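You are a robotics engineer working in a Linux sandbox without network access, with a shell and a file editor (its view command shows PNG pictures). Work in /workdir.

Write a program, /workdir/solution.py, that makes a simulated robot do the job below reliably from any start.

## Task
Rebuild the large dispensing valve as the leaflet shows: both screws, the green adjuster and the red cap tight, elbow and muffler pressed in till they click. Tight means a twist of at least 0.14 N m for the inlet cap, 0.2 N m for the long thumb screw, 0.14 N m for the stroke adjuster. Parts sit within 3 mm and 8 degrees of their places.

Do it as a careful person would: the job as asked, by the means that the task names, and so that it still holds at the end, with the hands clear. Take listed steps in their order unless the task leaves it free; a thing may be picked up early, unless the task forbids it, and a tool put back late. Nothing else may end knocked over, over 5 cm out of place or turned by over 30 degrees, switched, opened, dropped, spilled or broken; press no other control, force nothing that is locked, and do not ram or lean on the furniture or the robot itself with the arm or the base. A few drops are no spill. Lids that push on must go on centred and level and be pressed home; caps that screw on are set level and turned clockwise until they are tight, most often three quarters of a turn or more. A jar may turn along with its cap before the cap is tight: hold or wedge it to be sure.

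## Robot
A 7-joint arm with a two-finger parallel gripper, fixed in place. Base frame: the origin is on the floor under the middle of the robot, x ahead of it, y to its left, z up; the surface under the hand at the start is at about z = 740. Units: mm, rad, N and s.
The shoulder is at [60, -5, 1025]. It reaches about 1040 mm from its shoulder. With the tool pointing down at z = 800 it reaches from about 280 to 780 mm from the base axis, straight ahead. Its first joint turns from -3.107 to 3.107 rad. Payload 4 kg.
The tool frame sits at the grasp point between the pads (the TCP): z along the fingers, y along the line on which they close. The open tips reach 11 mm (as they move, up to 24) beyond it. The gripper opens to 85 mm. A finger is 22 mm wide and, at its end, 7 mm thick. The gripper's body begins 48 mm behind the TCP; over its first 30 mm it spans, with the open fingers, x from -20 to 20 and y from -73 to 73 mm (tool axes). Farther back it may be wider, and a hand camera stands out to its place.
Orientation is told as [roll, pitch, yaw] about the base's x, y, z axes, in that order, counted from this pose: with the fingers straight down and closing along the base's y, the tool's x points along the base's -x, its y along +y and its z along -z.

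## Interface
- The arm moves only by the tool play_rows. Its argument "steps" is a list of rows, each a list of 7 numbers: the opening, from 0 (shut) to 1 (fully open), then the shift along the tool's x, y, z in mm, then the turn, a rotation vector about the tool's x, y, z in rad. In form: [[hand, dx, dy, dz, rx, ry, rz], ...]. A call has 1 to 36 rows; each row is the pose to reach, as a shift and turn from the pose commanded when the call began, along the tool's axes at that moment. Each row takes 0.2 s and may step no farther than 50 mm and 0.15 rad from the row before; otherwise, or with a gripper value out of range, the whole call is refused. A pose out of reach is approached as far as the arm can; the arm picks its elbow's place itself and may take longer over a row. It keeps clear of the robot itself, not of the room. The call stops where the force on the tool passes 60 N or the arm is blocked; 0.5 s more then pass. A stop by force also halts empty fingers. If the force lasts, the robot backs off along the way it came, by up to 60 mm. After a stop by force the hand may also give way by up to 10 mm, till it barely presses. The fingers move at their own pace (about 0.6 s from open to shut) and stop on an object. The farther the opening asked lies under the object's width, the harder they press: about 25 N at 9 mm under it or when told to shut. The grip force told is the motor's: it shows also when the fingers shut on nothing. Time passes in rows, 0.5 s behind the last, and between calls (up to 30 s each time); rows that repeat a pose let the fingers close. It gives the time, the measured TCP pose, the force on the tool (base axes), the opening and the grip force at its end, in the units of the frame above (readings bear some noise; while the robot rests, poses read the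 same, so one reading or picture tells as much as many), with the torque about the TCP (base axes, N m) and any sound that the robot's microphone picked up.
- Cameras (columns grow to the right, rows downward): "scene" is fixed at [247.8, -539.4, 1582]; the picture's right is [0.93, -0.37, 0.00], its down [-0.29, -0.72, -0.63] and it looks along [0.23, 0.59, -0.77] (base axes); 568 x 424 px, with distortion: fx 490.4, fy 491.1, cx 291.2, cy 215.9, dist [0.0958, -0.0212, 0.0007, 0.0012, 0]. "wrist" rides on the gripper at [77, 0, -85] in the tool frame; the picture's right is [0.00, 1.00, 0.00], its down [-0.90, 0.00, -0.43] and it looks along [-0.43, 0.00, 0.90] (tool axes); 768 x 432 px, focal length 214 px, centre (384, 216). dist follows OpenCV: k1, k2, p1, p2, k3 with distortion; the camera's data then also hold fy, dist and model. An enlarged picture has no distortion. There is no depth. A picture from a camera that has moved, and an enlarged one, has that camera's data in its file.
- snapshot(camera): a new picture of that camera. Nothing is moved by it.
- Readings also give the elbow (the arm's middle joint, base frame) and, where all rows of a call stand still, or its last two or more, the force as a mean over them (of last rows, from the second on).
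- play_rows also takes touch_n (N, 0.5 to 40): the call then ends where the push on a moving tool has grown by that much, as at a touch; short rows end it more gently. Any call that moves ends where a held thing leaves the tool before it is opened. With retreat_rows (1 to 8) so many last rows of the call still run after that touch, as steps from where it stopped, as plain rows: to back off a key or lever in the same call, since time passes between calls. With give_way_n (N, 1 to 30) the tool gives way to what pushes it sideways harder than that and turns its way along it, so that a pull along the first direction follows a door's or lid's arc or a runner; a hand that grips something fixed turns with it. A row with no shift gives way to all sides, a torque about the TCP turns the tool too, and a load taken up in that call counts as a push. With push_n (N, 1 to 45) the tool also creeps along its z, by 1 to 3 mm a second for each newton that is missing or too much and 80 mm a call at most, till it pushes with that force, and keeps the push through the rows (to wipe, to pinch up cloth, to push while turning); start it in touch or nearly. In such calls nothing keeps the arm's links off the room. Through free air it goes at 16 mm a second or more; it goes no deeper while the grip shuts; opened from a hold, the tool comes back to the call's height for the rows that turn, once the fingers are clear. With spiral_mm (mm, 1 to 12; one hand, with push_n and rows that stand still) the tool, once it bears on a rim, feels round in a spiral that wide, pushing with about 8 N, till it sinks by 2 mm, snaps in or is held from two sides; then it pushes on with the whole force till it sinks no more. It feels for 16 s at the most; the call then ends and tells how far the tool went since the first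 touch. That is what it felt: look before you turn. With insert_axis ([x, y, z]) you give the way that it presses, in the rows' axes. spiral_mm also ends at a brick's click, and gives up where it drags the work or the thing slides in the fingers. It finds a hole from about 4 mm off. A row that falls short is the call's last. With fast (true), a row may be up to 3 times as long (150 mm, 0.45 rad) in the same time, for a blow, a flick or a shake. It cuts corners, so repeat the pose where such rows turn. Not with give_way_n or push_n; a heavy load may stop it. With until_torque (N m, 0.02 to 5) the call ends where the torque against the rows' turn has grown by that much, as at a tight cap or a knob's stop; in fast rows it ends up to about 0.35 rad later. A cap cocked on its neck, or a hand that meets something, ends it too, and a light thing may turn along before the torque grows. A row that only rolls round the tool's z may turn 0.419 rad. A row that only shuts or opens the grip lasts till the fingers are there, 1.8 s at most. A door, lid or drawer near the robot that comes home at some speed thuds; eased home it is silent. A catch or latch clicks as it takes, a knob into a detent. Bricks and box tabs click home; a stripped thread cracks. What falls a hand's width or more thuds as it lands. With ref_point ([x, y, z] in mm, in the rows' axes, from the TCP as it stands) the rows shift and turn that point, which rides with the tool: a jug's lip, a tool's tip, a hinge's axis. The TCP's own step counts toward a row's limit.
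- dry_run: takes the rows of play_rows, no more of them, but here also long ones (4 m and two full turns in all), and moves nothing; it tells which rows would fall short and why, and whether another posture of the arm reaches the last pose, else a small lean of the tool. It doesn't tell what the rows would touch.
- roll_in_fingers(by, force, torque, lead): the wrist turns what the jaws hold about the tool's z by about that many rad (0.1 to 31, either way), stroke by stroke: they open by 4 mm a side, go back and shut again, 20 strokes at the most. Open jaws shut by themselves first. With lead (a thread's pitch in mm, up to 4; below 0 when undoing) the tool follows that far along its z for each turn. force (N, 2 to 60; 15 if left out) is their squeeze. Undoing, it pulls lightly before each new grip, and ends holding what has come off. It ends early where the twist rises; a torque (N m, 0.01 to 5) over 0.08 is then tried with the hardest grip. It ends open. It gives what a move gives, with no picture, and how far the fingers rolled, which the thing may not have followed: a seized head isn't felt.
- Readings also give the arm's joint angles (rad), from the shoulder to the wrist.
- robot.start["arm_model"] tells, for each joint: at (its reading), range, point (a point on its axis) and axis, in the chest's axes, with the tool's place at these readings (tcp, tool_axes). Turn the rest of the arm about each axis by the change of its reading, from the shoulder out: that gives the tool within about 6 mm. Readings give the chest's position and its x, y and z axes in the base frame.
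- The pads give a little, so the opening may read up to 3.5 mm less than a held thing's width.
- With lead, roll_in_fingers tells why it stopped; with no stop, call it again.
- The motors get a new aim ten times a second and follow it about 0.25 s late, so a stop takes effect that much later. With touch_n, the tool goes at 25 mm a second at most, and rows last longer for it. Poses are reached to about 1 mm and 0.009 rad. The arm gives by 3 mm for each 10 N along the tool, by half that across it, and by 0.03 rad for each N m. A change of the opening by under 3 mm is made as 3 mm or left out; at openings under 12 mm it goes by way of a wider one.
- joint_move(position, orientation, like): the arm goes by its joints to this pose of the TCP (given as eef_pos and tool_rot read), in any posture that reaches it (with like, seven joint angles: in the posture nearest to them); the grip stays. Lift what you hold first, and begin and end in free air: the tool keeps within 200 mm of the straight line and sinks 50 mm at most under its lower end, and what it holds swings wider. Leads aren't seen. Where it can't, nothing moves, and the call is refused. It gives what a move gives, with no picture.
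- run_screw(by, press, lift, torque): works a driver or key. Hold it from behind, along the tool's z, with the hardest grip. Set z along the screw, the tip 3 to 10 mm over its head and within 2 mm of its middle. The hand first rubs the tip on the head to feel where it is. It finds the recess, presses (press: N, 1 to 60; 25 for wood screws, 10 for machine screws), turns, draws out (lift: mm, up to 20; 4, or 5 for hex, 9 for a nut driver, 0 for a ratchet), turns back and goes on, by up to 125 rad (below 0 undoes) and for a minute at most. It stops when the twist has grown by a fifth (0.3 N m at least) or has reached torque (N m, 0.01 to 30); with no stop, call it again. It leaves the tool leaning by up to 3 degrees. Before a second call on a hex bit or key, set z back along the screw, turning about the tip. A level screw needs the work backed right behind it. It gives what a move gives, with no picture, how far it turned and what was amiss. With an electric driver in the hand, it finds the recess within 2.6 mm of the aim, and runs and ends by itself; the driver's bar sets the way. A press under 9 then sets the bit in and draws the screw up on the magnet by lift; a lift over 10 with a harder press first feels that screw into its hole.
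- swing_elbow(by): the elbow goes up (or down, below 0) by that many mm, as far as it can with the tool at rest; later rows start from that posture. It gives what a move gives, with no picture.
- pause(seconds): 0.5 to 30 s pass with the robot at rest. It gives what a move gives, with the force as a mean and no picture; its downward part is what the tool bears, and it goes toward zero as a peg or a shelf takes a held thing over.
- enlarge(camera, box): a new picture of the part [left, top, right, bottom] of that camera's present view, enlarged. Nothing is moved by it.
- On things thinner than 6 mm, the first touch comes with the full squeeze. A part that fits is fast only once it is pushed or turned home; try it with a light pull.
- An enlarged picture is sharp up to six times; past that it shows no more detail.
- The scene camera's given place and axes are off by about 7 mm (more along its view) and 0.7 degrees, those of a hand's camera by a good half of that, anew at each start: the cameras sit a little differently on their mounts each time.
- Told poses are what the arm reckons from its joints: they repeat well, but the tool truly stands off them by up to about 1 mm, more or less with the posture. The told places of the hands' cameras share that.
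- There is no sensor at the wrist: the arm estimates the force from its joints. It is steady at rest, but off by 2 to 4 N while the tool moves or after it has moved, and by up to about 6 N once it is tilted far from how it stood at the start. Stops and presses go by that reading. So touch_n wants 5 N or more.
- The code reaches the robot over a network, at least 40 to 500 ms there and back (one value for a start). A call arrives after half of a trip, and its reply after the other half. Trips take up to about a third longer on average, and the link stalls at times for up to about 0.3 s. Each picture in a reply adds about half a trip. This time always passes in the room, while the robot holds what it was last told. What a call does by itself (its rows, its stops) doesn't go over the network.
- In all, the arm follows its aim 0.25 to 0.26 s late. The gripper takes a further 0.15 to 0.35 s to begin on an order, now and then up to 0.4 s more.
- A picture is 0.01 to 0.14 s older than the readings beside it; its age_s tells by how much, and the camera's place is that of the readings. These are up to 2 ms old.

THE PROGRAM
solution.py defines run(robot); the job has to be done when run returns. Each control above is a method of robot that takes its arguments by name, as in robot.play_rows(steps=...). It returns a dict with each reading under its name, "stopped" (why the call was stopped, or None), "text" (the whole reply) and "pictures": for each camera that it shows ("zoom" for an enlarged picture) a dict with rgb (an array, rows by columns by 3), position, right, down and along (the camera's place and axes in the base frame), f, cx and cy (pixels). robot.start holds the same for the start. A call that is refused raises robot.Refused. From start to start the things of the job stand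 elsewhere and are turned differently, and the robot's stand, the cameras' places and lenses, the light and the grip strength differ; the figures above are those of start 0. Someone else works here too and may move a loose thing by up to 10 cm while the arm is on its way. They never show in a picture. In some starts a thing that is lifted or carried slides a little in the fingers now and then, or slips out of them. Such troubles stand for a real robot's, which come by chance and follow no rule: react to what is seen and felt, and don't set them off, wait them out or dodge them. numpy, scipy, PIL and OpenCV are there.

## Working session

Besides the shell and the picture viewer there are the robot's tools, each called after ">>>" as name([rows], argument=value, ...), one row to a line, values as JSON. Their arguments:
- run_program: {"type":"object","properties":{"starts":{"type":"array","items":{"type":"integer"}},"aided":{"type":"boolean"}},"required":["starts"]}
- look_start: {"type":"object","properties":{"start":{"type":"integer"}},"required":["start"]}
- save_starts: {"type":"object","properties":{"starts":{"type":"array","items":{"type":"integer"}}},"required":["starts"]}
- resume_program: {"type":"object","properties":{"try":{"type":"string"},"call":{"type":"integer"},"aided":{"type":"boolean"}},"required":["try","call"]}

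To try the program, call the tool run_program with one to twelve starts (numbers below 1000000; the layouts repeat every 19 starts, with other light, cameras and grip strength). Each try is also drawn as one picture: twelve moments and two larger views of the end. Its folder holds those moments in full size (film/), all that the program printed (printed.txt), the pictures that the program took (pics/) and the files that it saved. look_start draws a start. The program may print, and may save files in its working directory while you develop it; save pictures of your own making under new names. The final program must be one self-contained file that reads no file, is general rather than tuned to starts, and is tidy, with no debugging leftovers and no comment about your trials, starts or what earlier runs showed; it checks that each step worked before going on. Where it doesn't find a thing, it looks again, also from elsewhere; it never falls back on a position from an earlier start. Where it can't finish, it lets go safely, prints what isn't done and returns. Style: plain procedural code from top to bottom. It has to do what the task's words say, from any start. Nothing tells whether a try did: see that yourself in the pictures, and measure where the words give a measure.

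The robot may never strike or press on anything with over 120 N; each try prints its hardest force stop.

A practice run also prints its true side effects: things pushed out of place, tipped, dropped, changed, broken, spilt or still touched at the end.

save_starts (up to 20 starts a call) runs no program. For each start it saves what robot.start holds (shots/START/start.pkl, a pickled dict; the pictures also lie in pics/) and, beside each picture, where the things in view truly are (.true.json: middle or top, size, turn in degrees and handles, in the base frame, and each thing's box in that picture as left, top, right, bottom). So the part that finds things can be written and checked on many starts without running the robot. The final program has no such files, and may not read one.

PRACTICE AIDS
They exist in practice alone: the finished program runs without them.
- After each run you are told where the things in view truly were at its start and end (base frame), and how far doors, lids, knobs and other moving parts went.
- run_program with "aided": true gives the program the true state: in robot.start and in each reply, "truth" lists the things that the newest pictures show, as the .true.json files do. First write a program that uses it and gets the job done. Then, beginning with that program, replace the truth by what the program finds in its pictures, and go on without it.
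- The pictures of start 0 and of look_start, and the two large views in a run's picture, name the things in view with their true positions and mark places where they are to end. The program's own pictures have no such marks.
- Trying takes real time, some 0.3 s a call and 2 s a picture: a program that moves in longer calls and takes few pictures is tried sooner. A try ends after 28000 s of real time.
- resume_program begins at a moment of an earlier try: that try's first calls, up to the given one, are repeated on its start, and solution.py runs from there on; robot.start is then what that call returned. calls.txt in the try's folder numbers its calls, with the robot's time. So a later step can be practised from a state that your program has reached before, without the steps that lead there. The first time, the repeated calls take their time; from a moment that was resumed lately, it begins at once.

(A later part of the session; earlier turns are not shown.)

View /workdir/v/m1001.png

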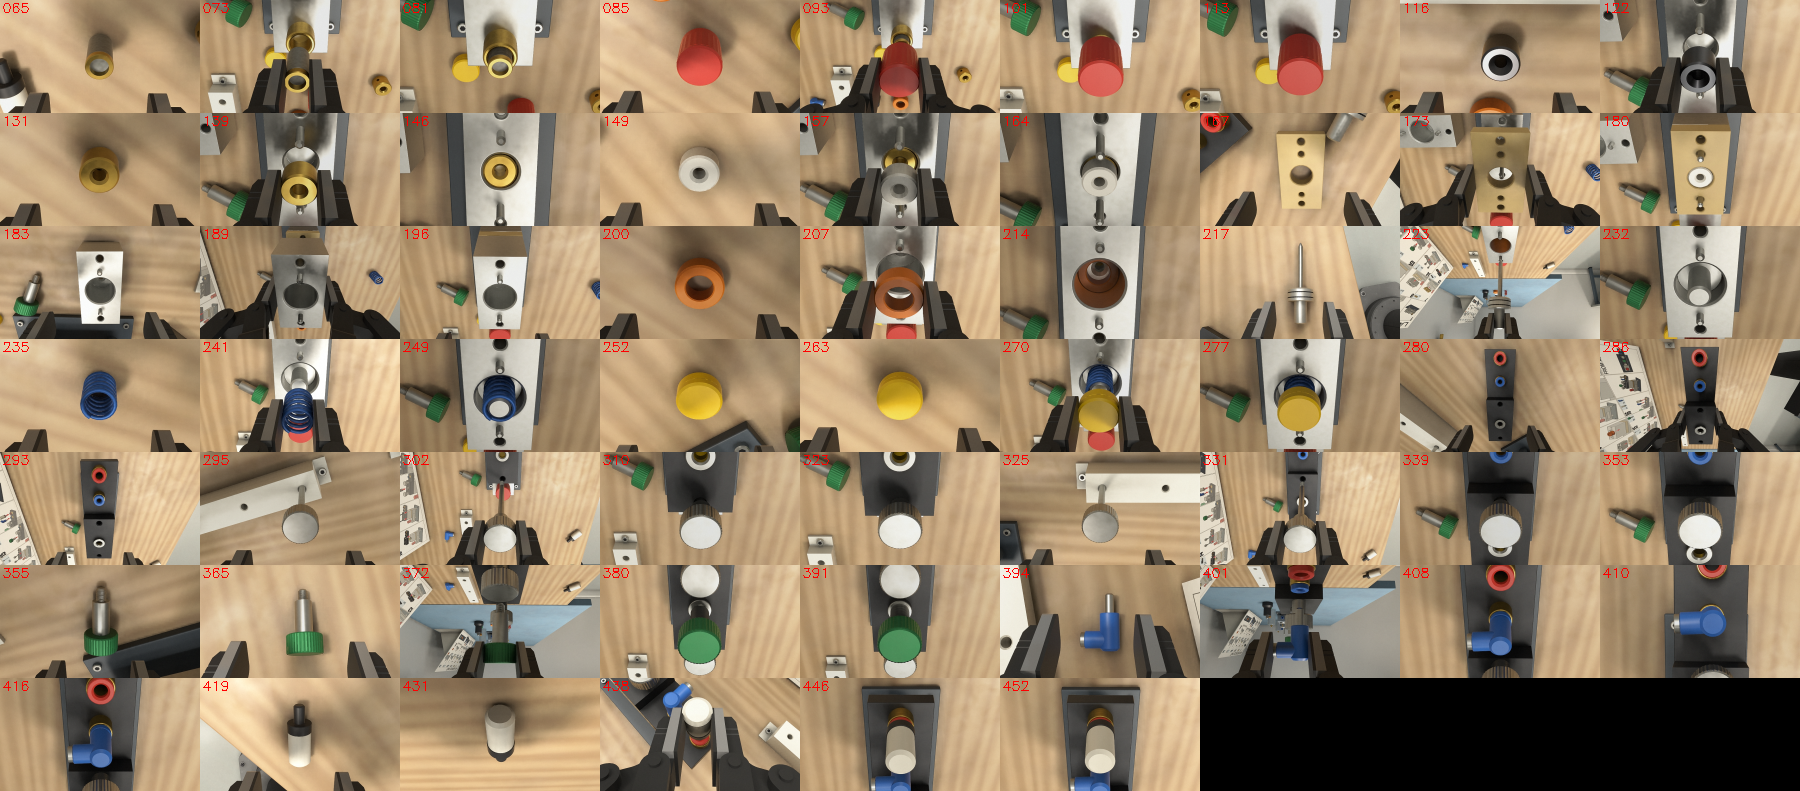

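View /workdir/v/m1003.png

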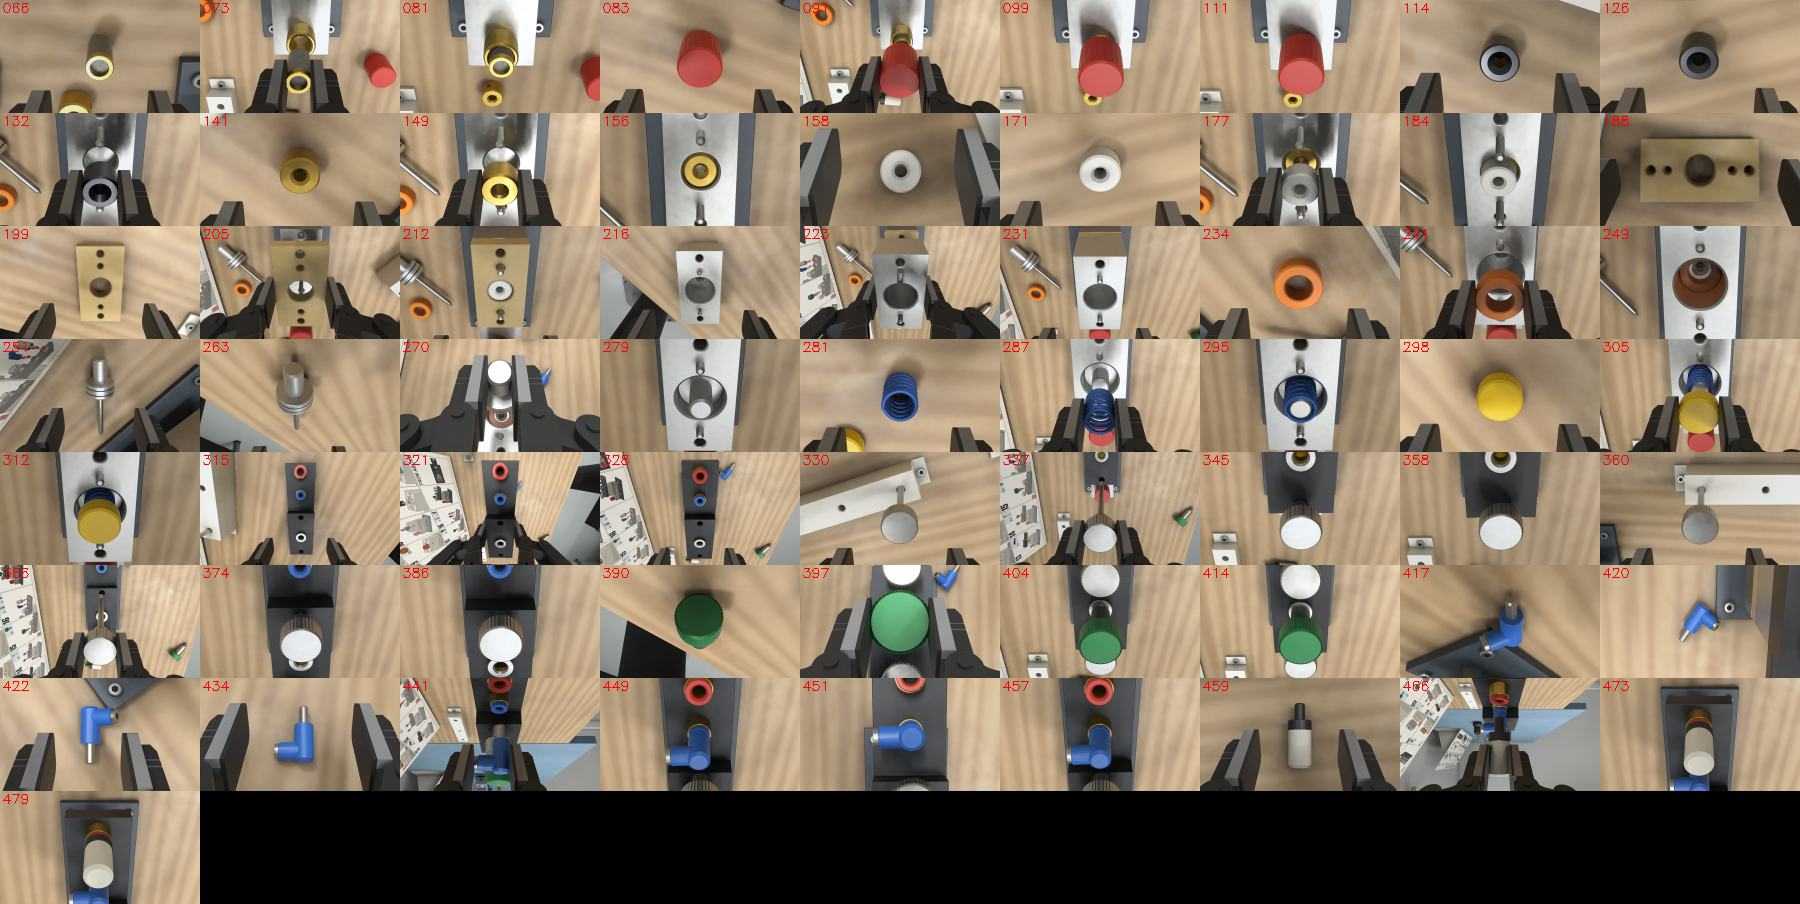

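View /workdir/v/m1004.png

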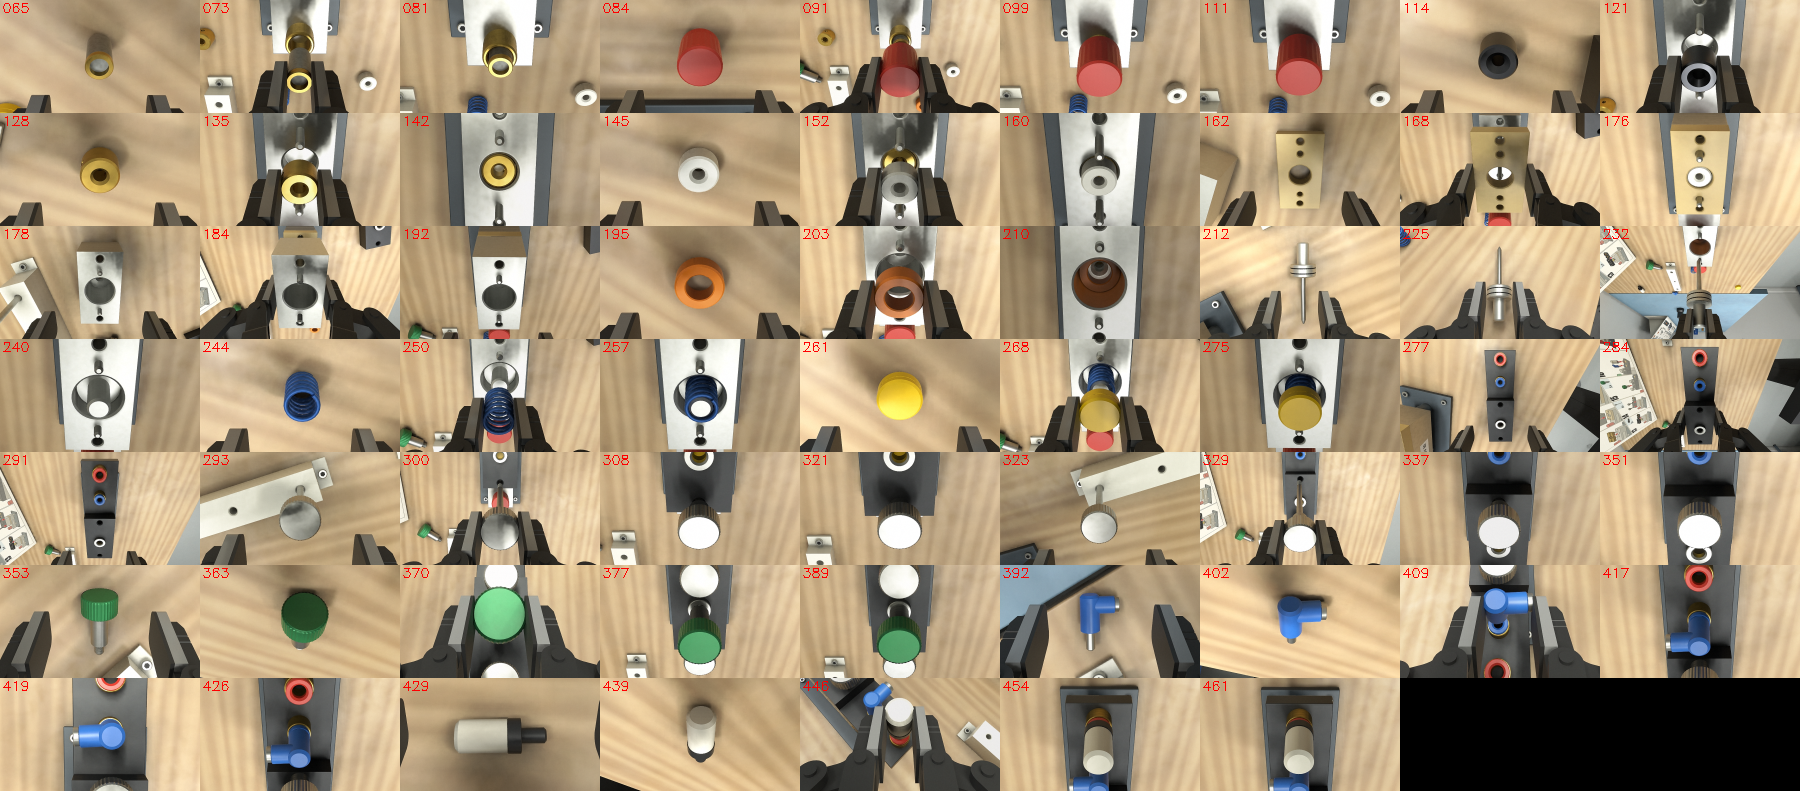

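View /workdir/v/m1005.png

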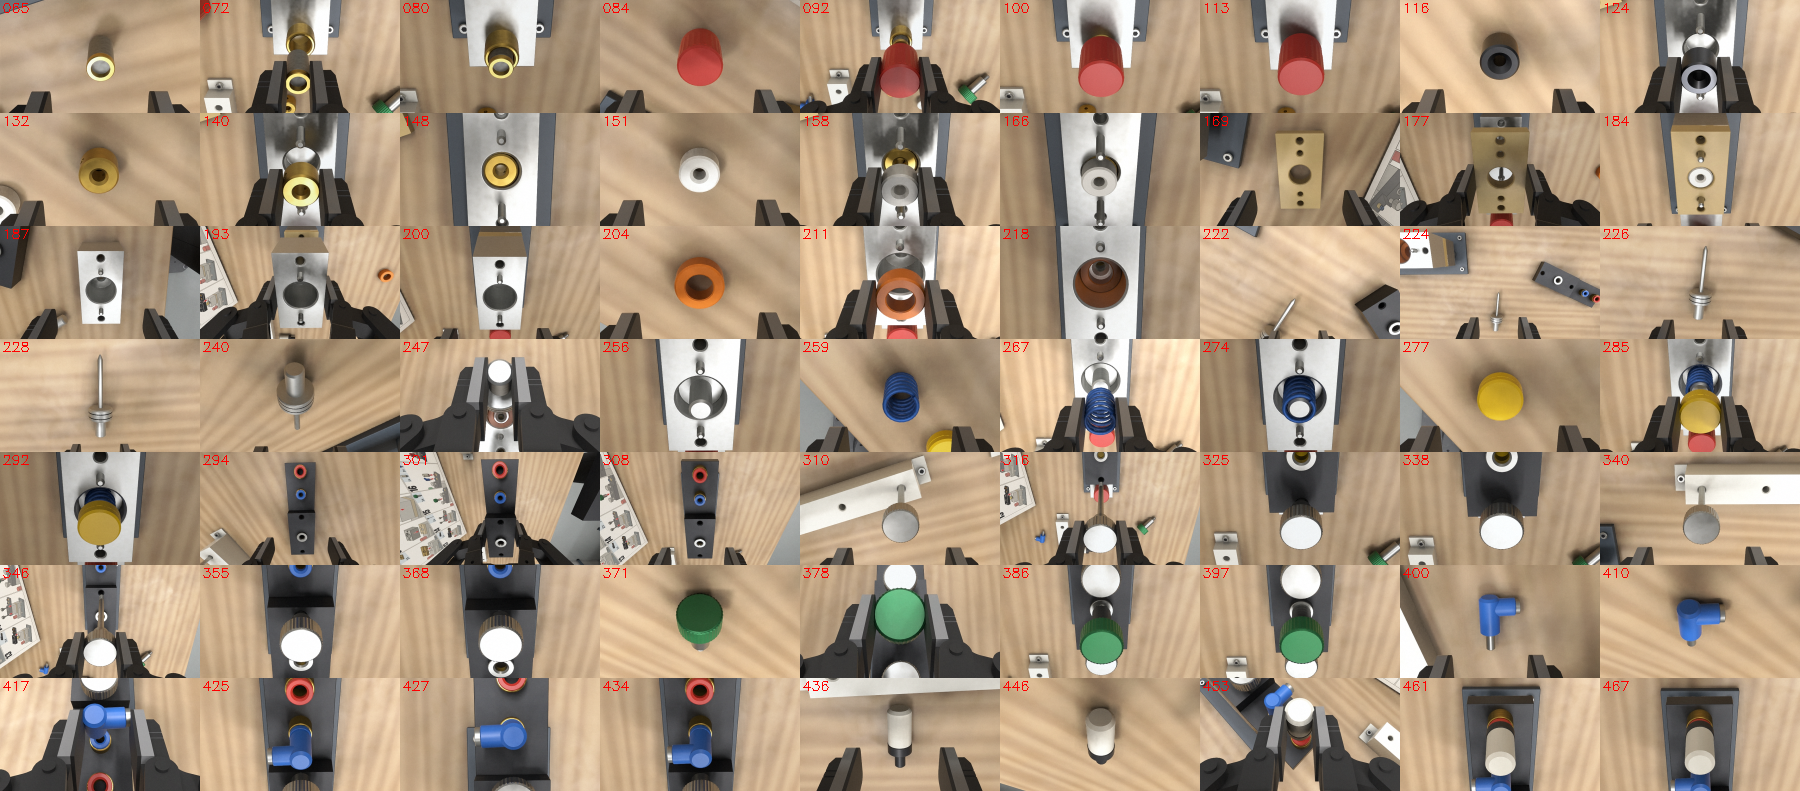

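View /workdir/v/m1006.png

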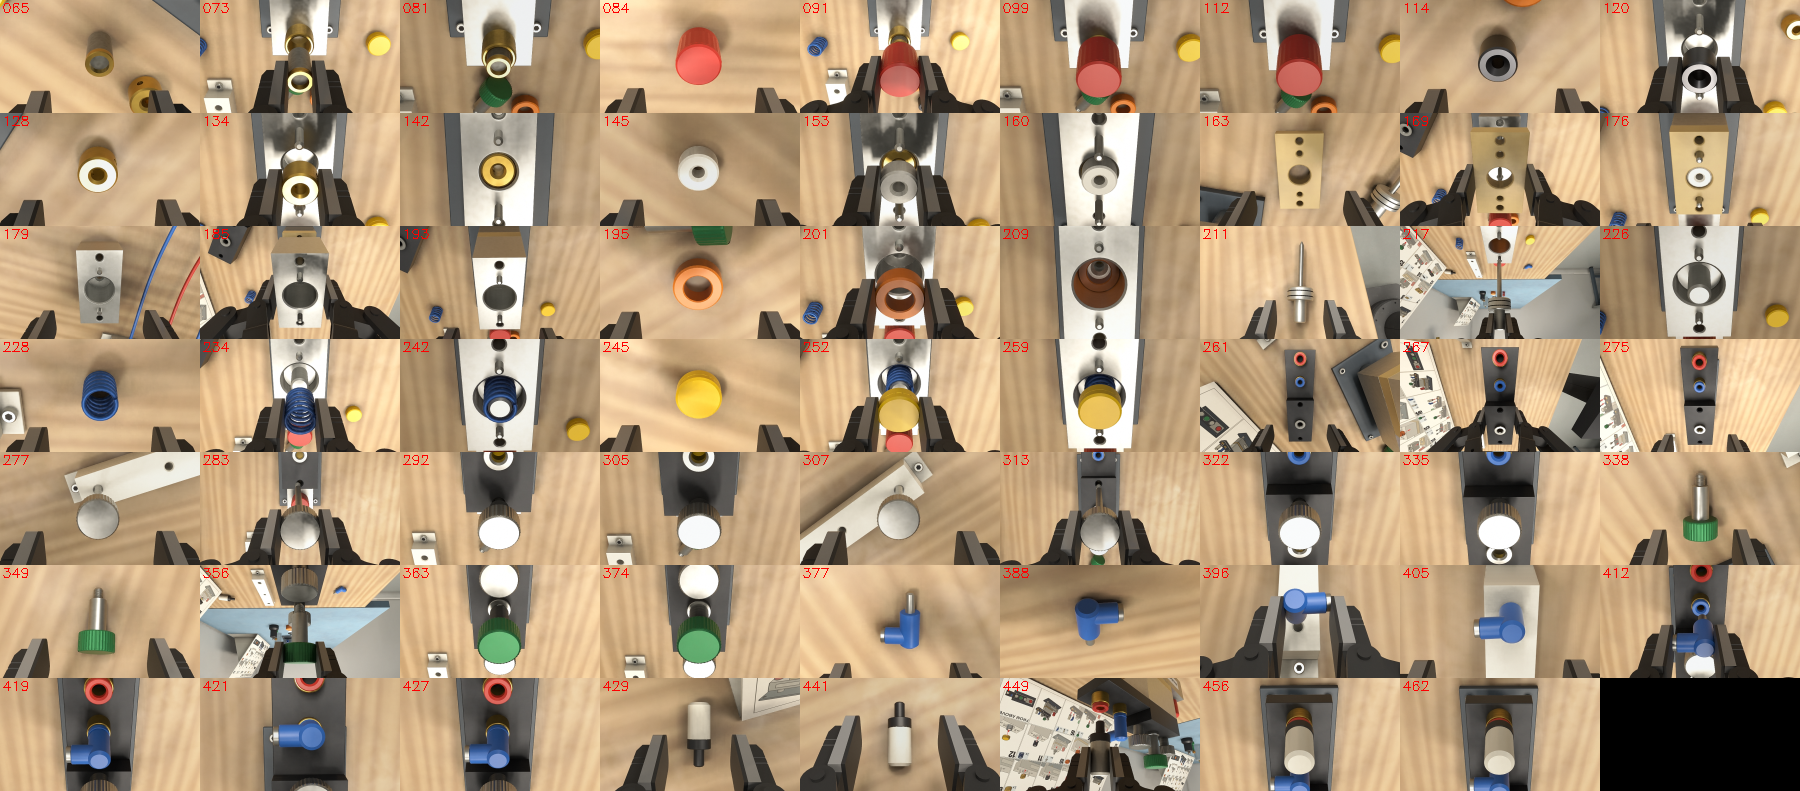

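View /workdir/v/m1007.png

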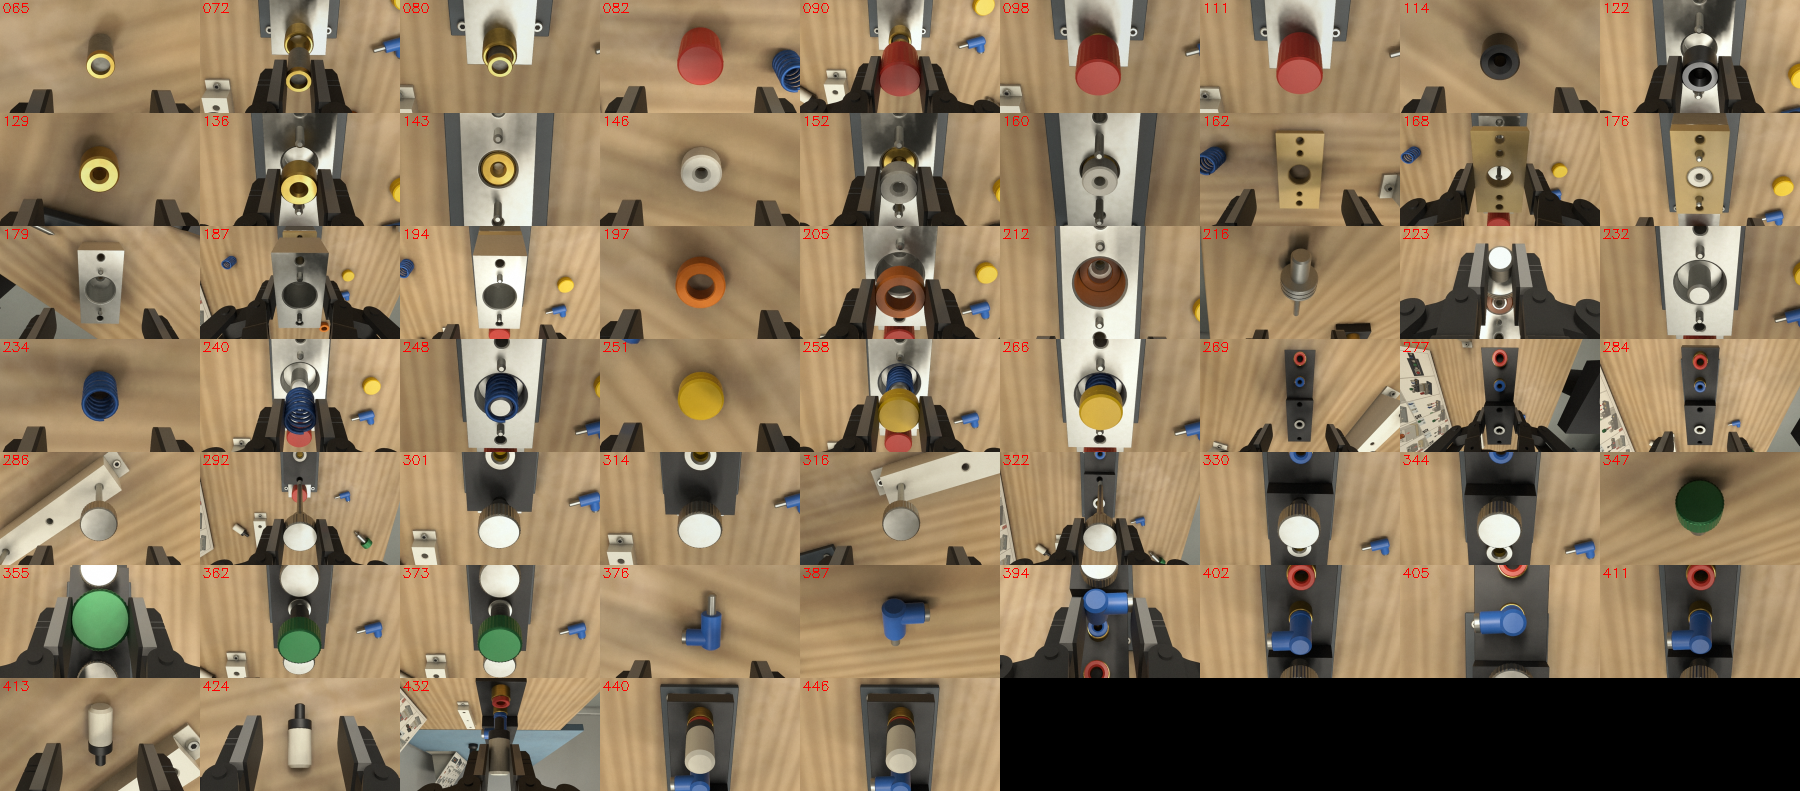

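View /workdir/v/m1008.png

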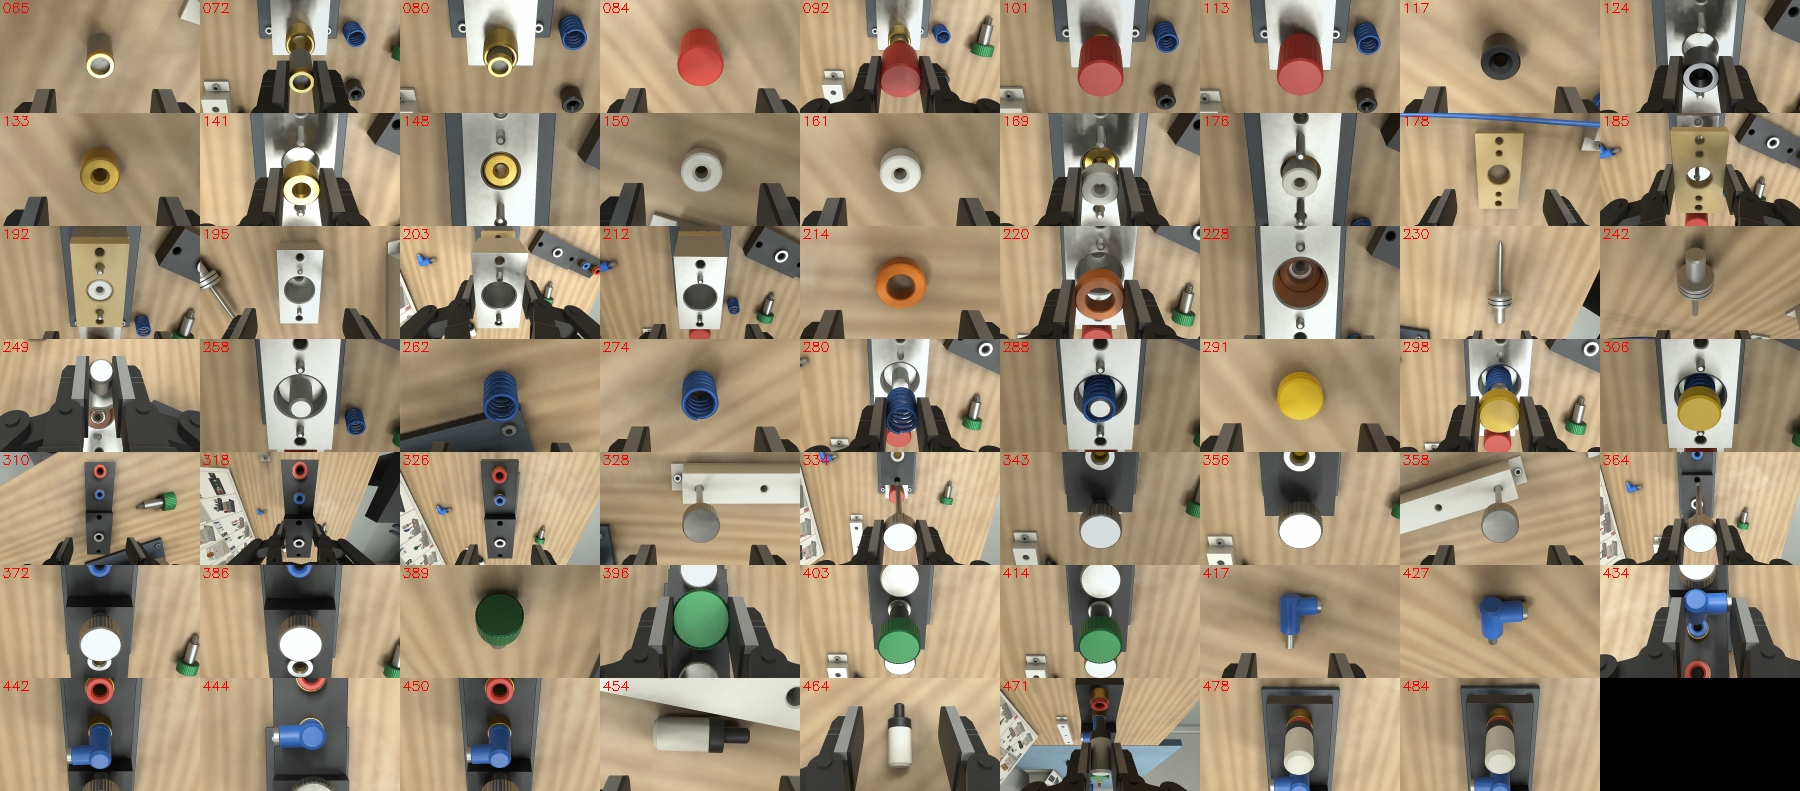

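View /workdir/v/m1009.png

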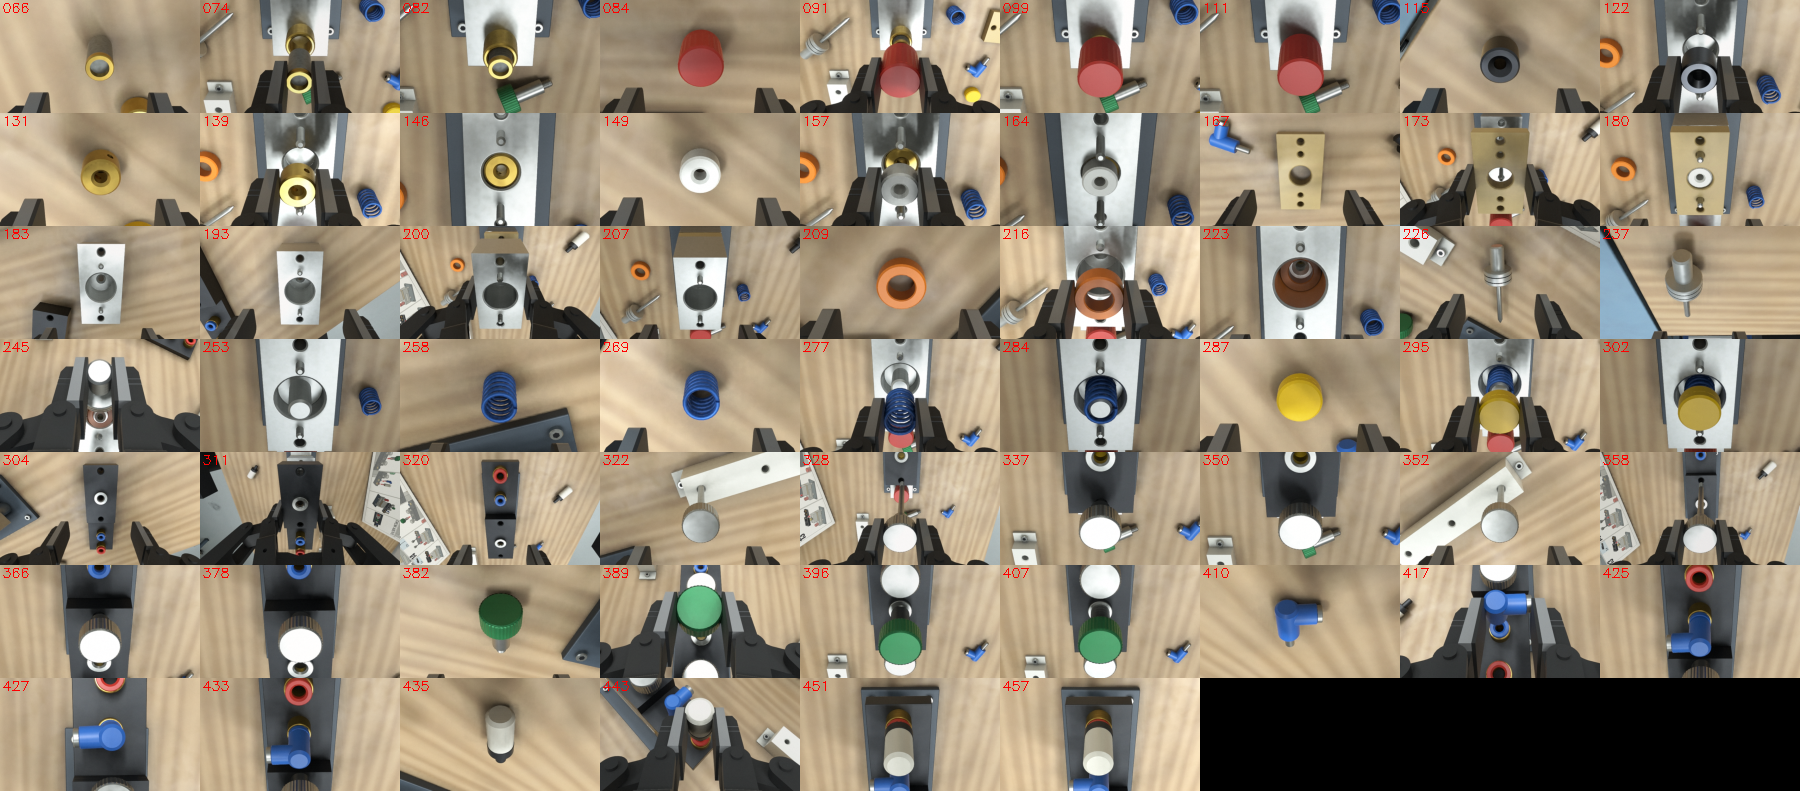

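View /workdir/v/m1013.png

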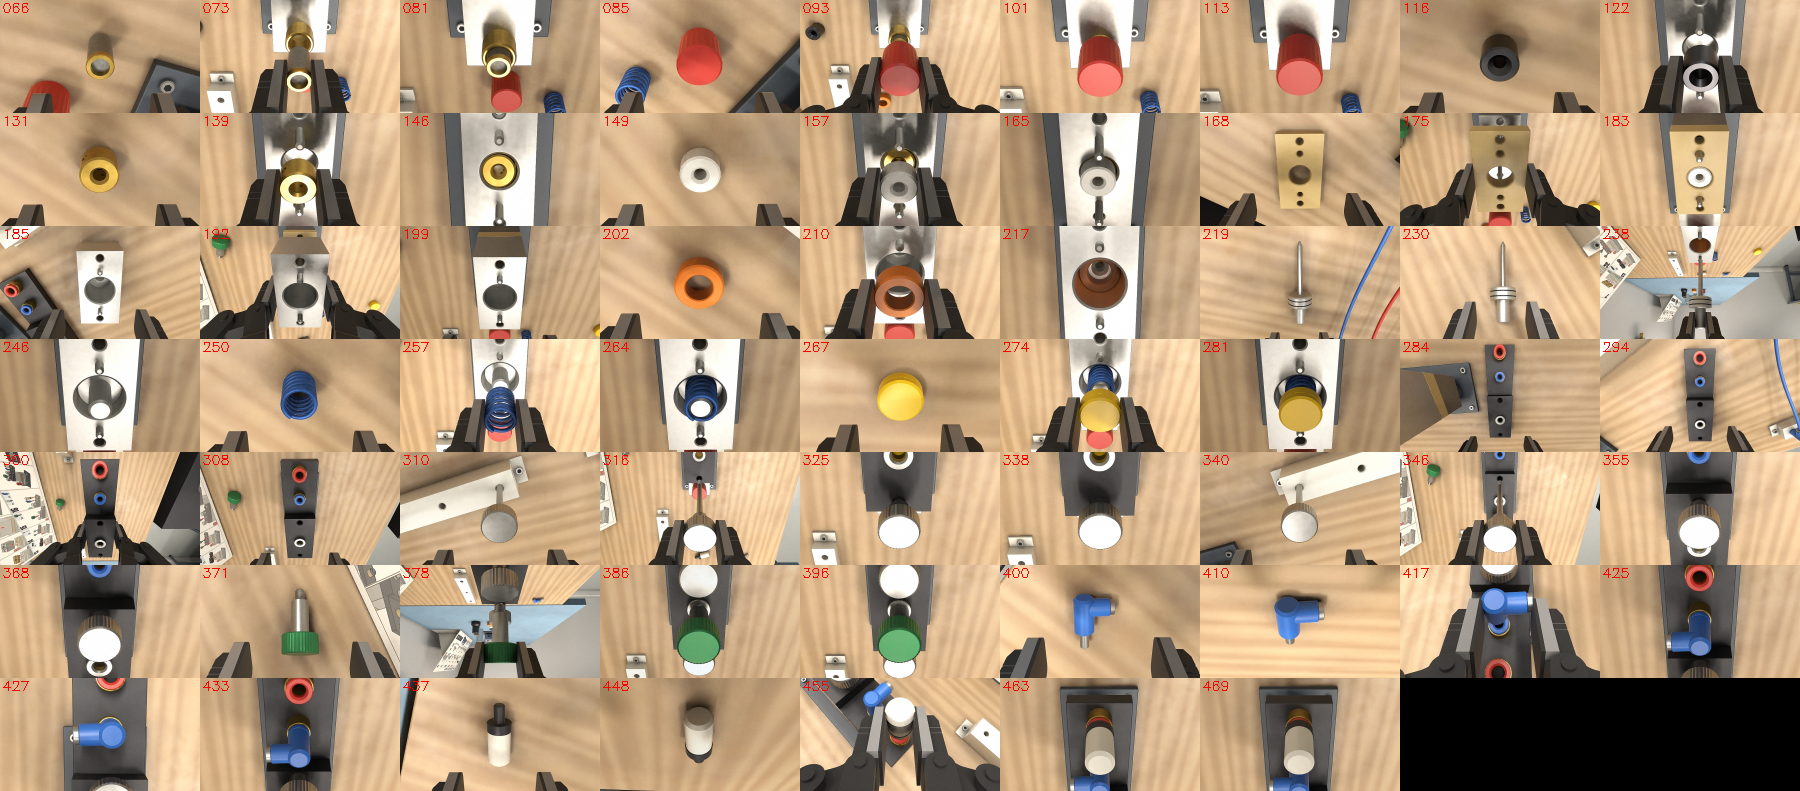

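View /workdir/v/m1014.png

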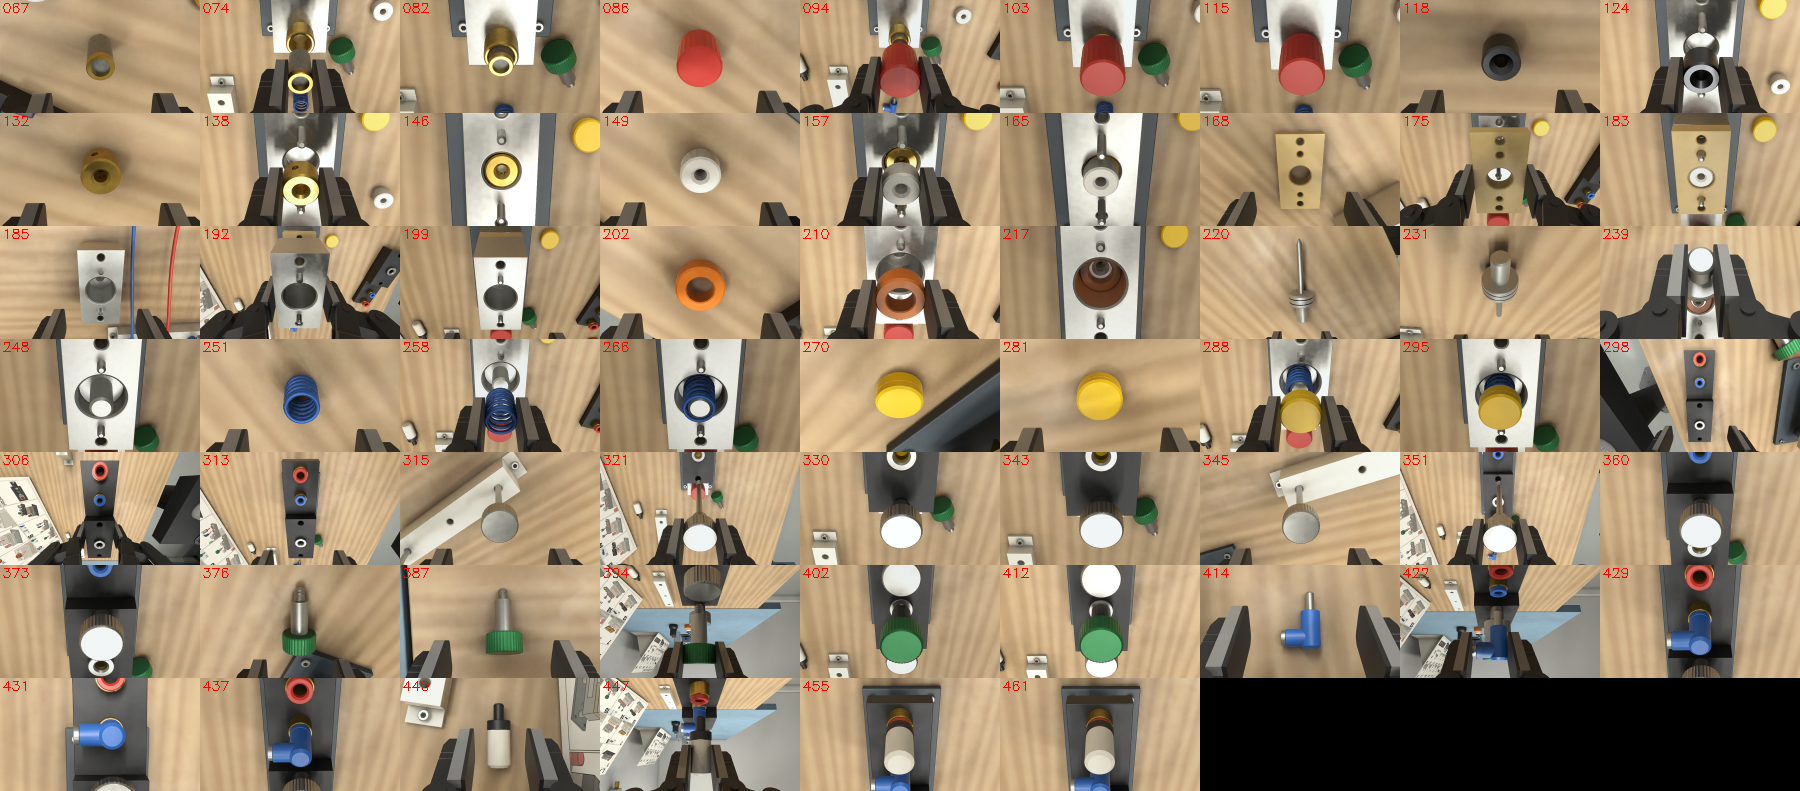

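View /workdir/v/m1015.png

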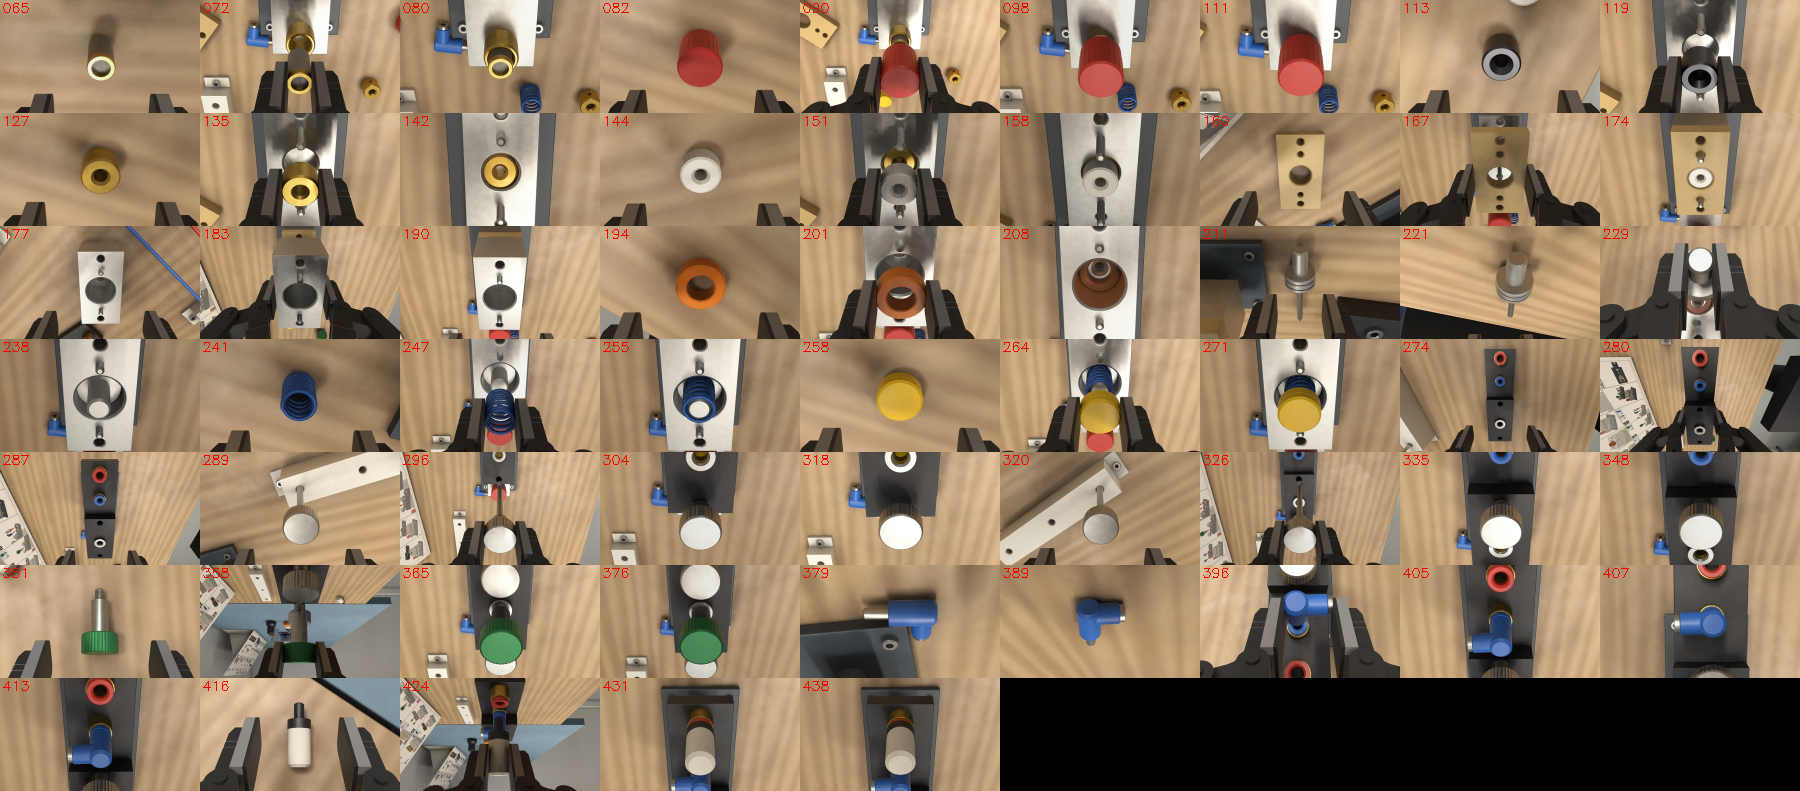

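View /workdir/v/m1017.png

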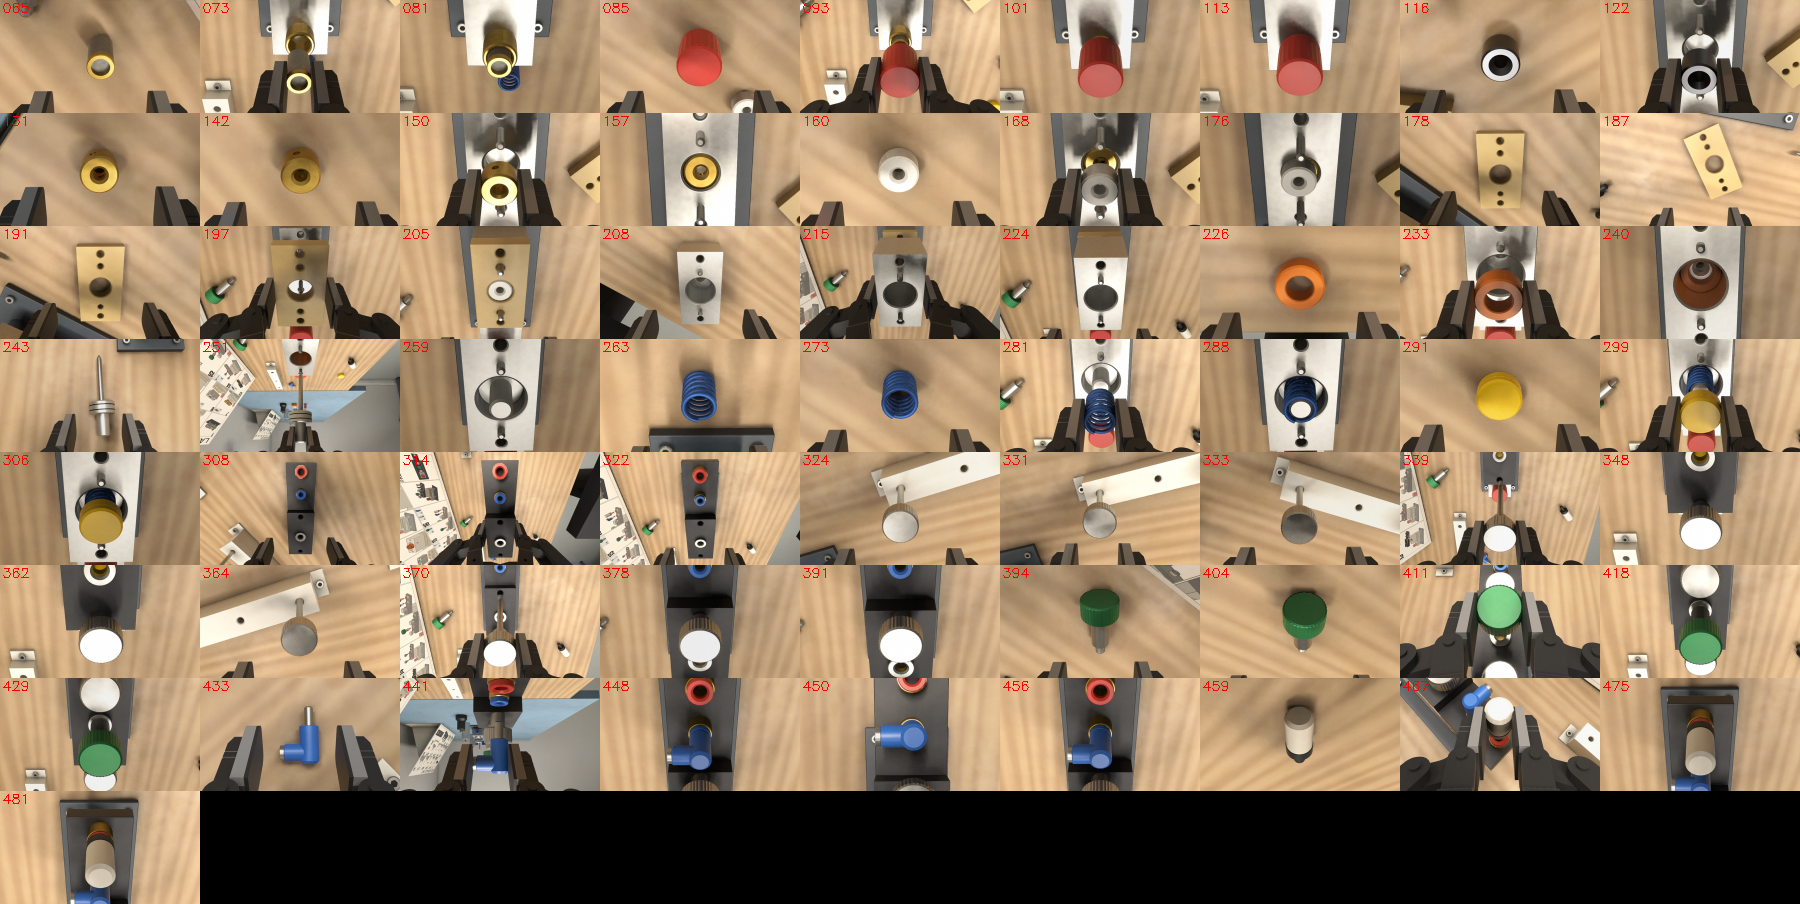

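```bash
cd /workdir; cmp solution.py runs/043_start1018/solution.py && echo identical; grep -nE "open\(|pickle|truth|note\(|shot\(|import os|FAST|RESUME|sleep" solution.py; grep -n "print(" solution.py
```

```text
identical
1103:def is_in_open(thing):
1110:    return thing.score > (0.12 if is_in_open(thing) else least) and is_free(thing, state.things.values())
740:        print(f"The arm keeps its posture: {reason}")
2061:            print(f"The {name} doesn't show in its place, but it was let down there and lies nowhere else.")
2083:            print("Not done: the elbow doesn't point as the leaflet shows.")
2132:        print(f"Stopped: {reason}. Not done: {', '.join(name for name in SOCKETS if name not in state.done)}.")
```

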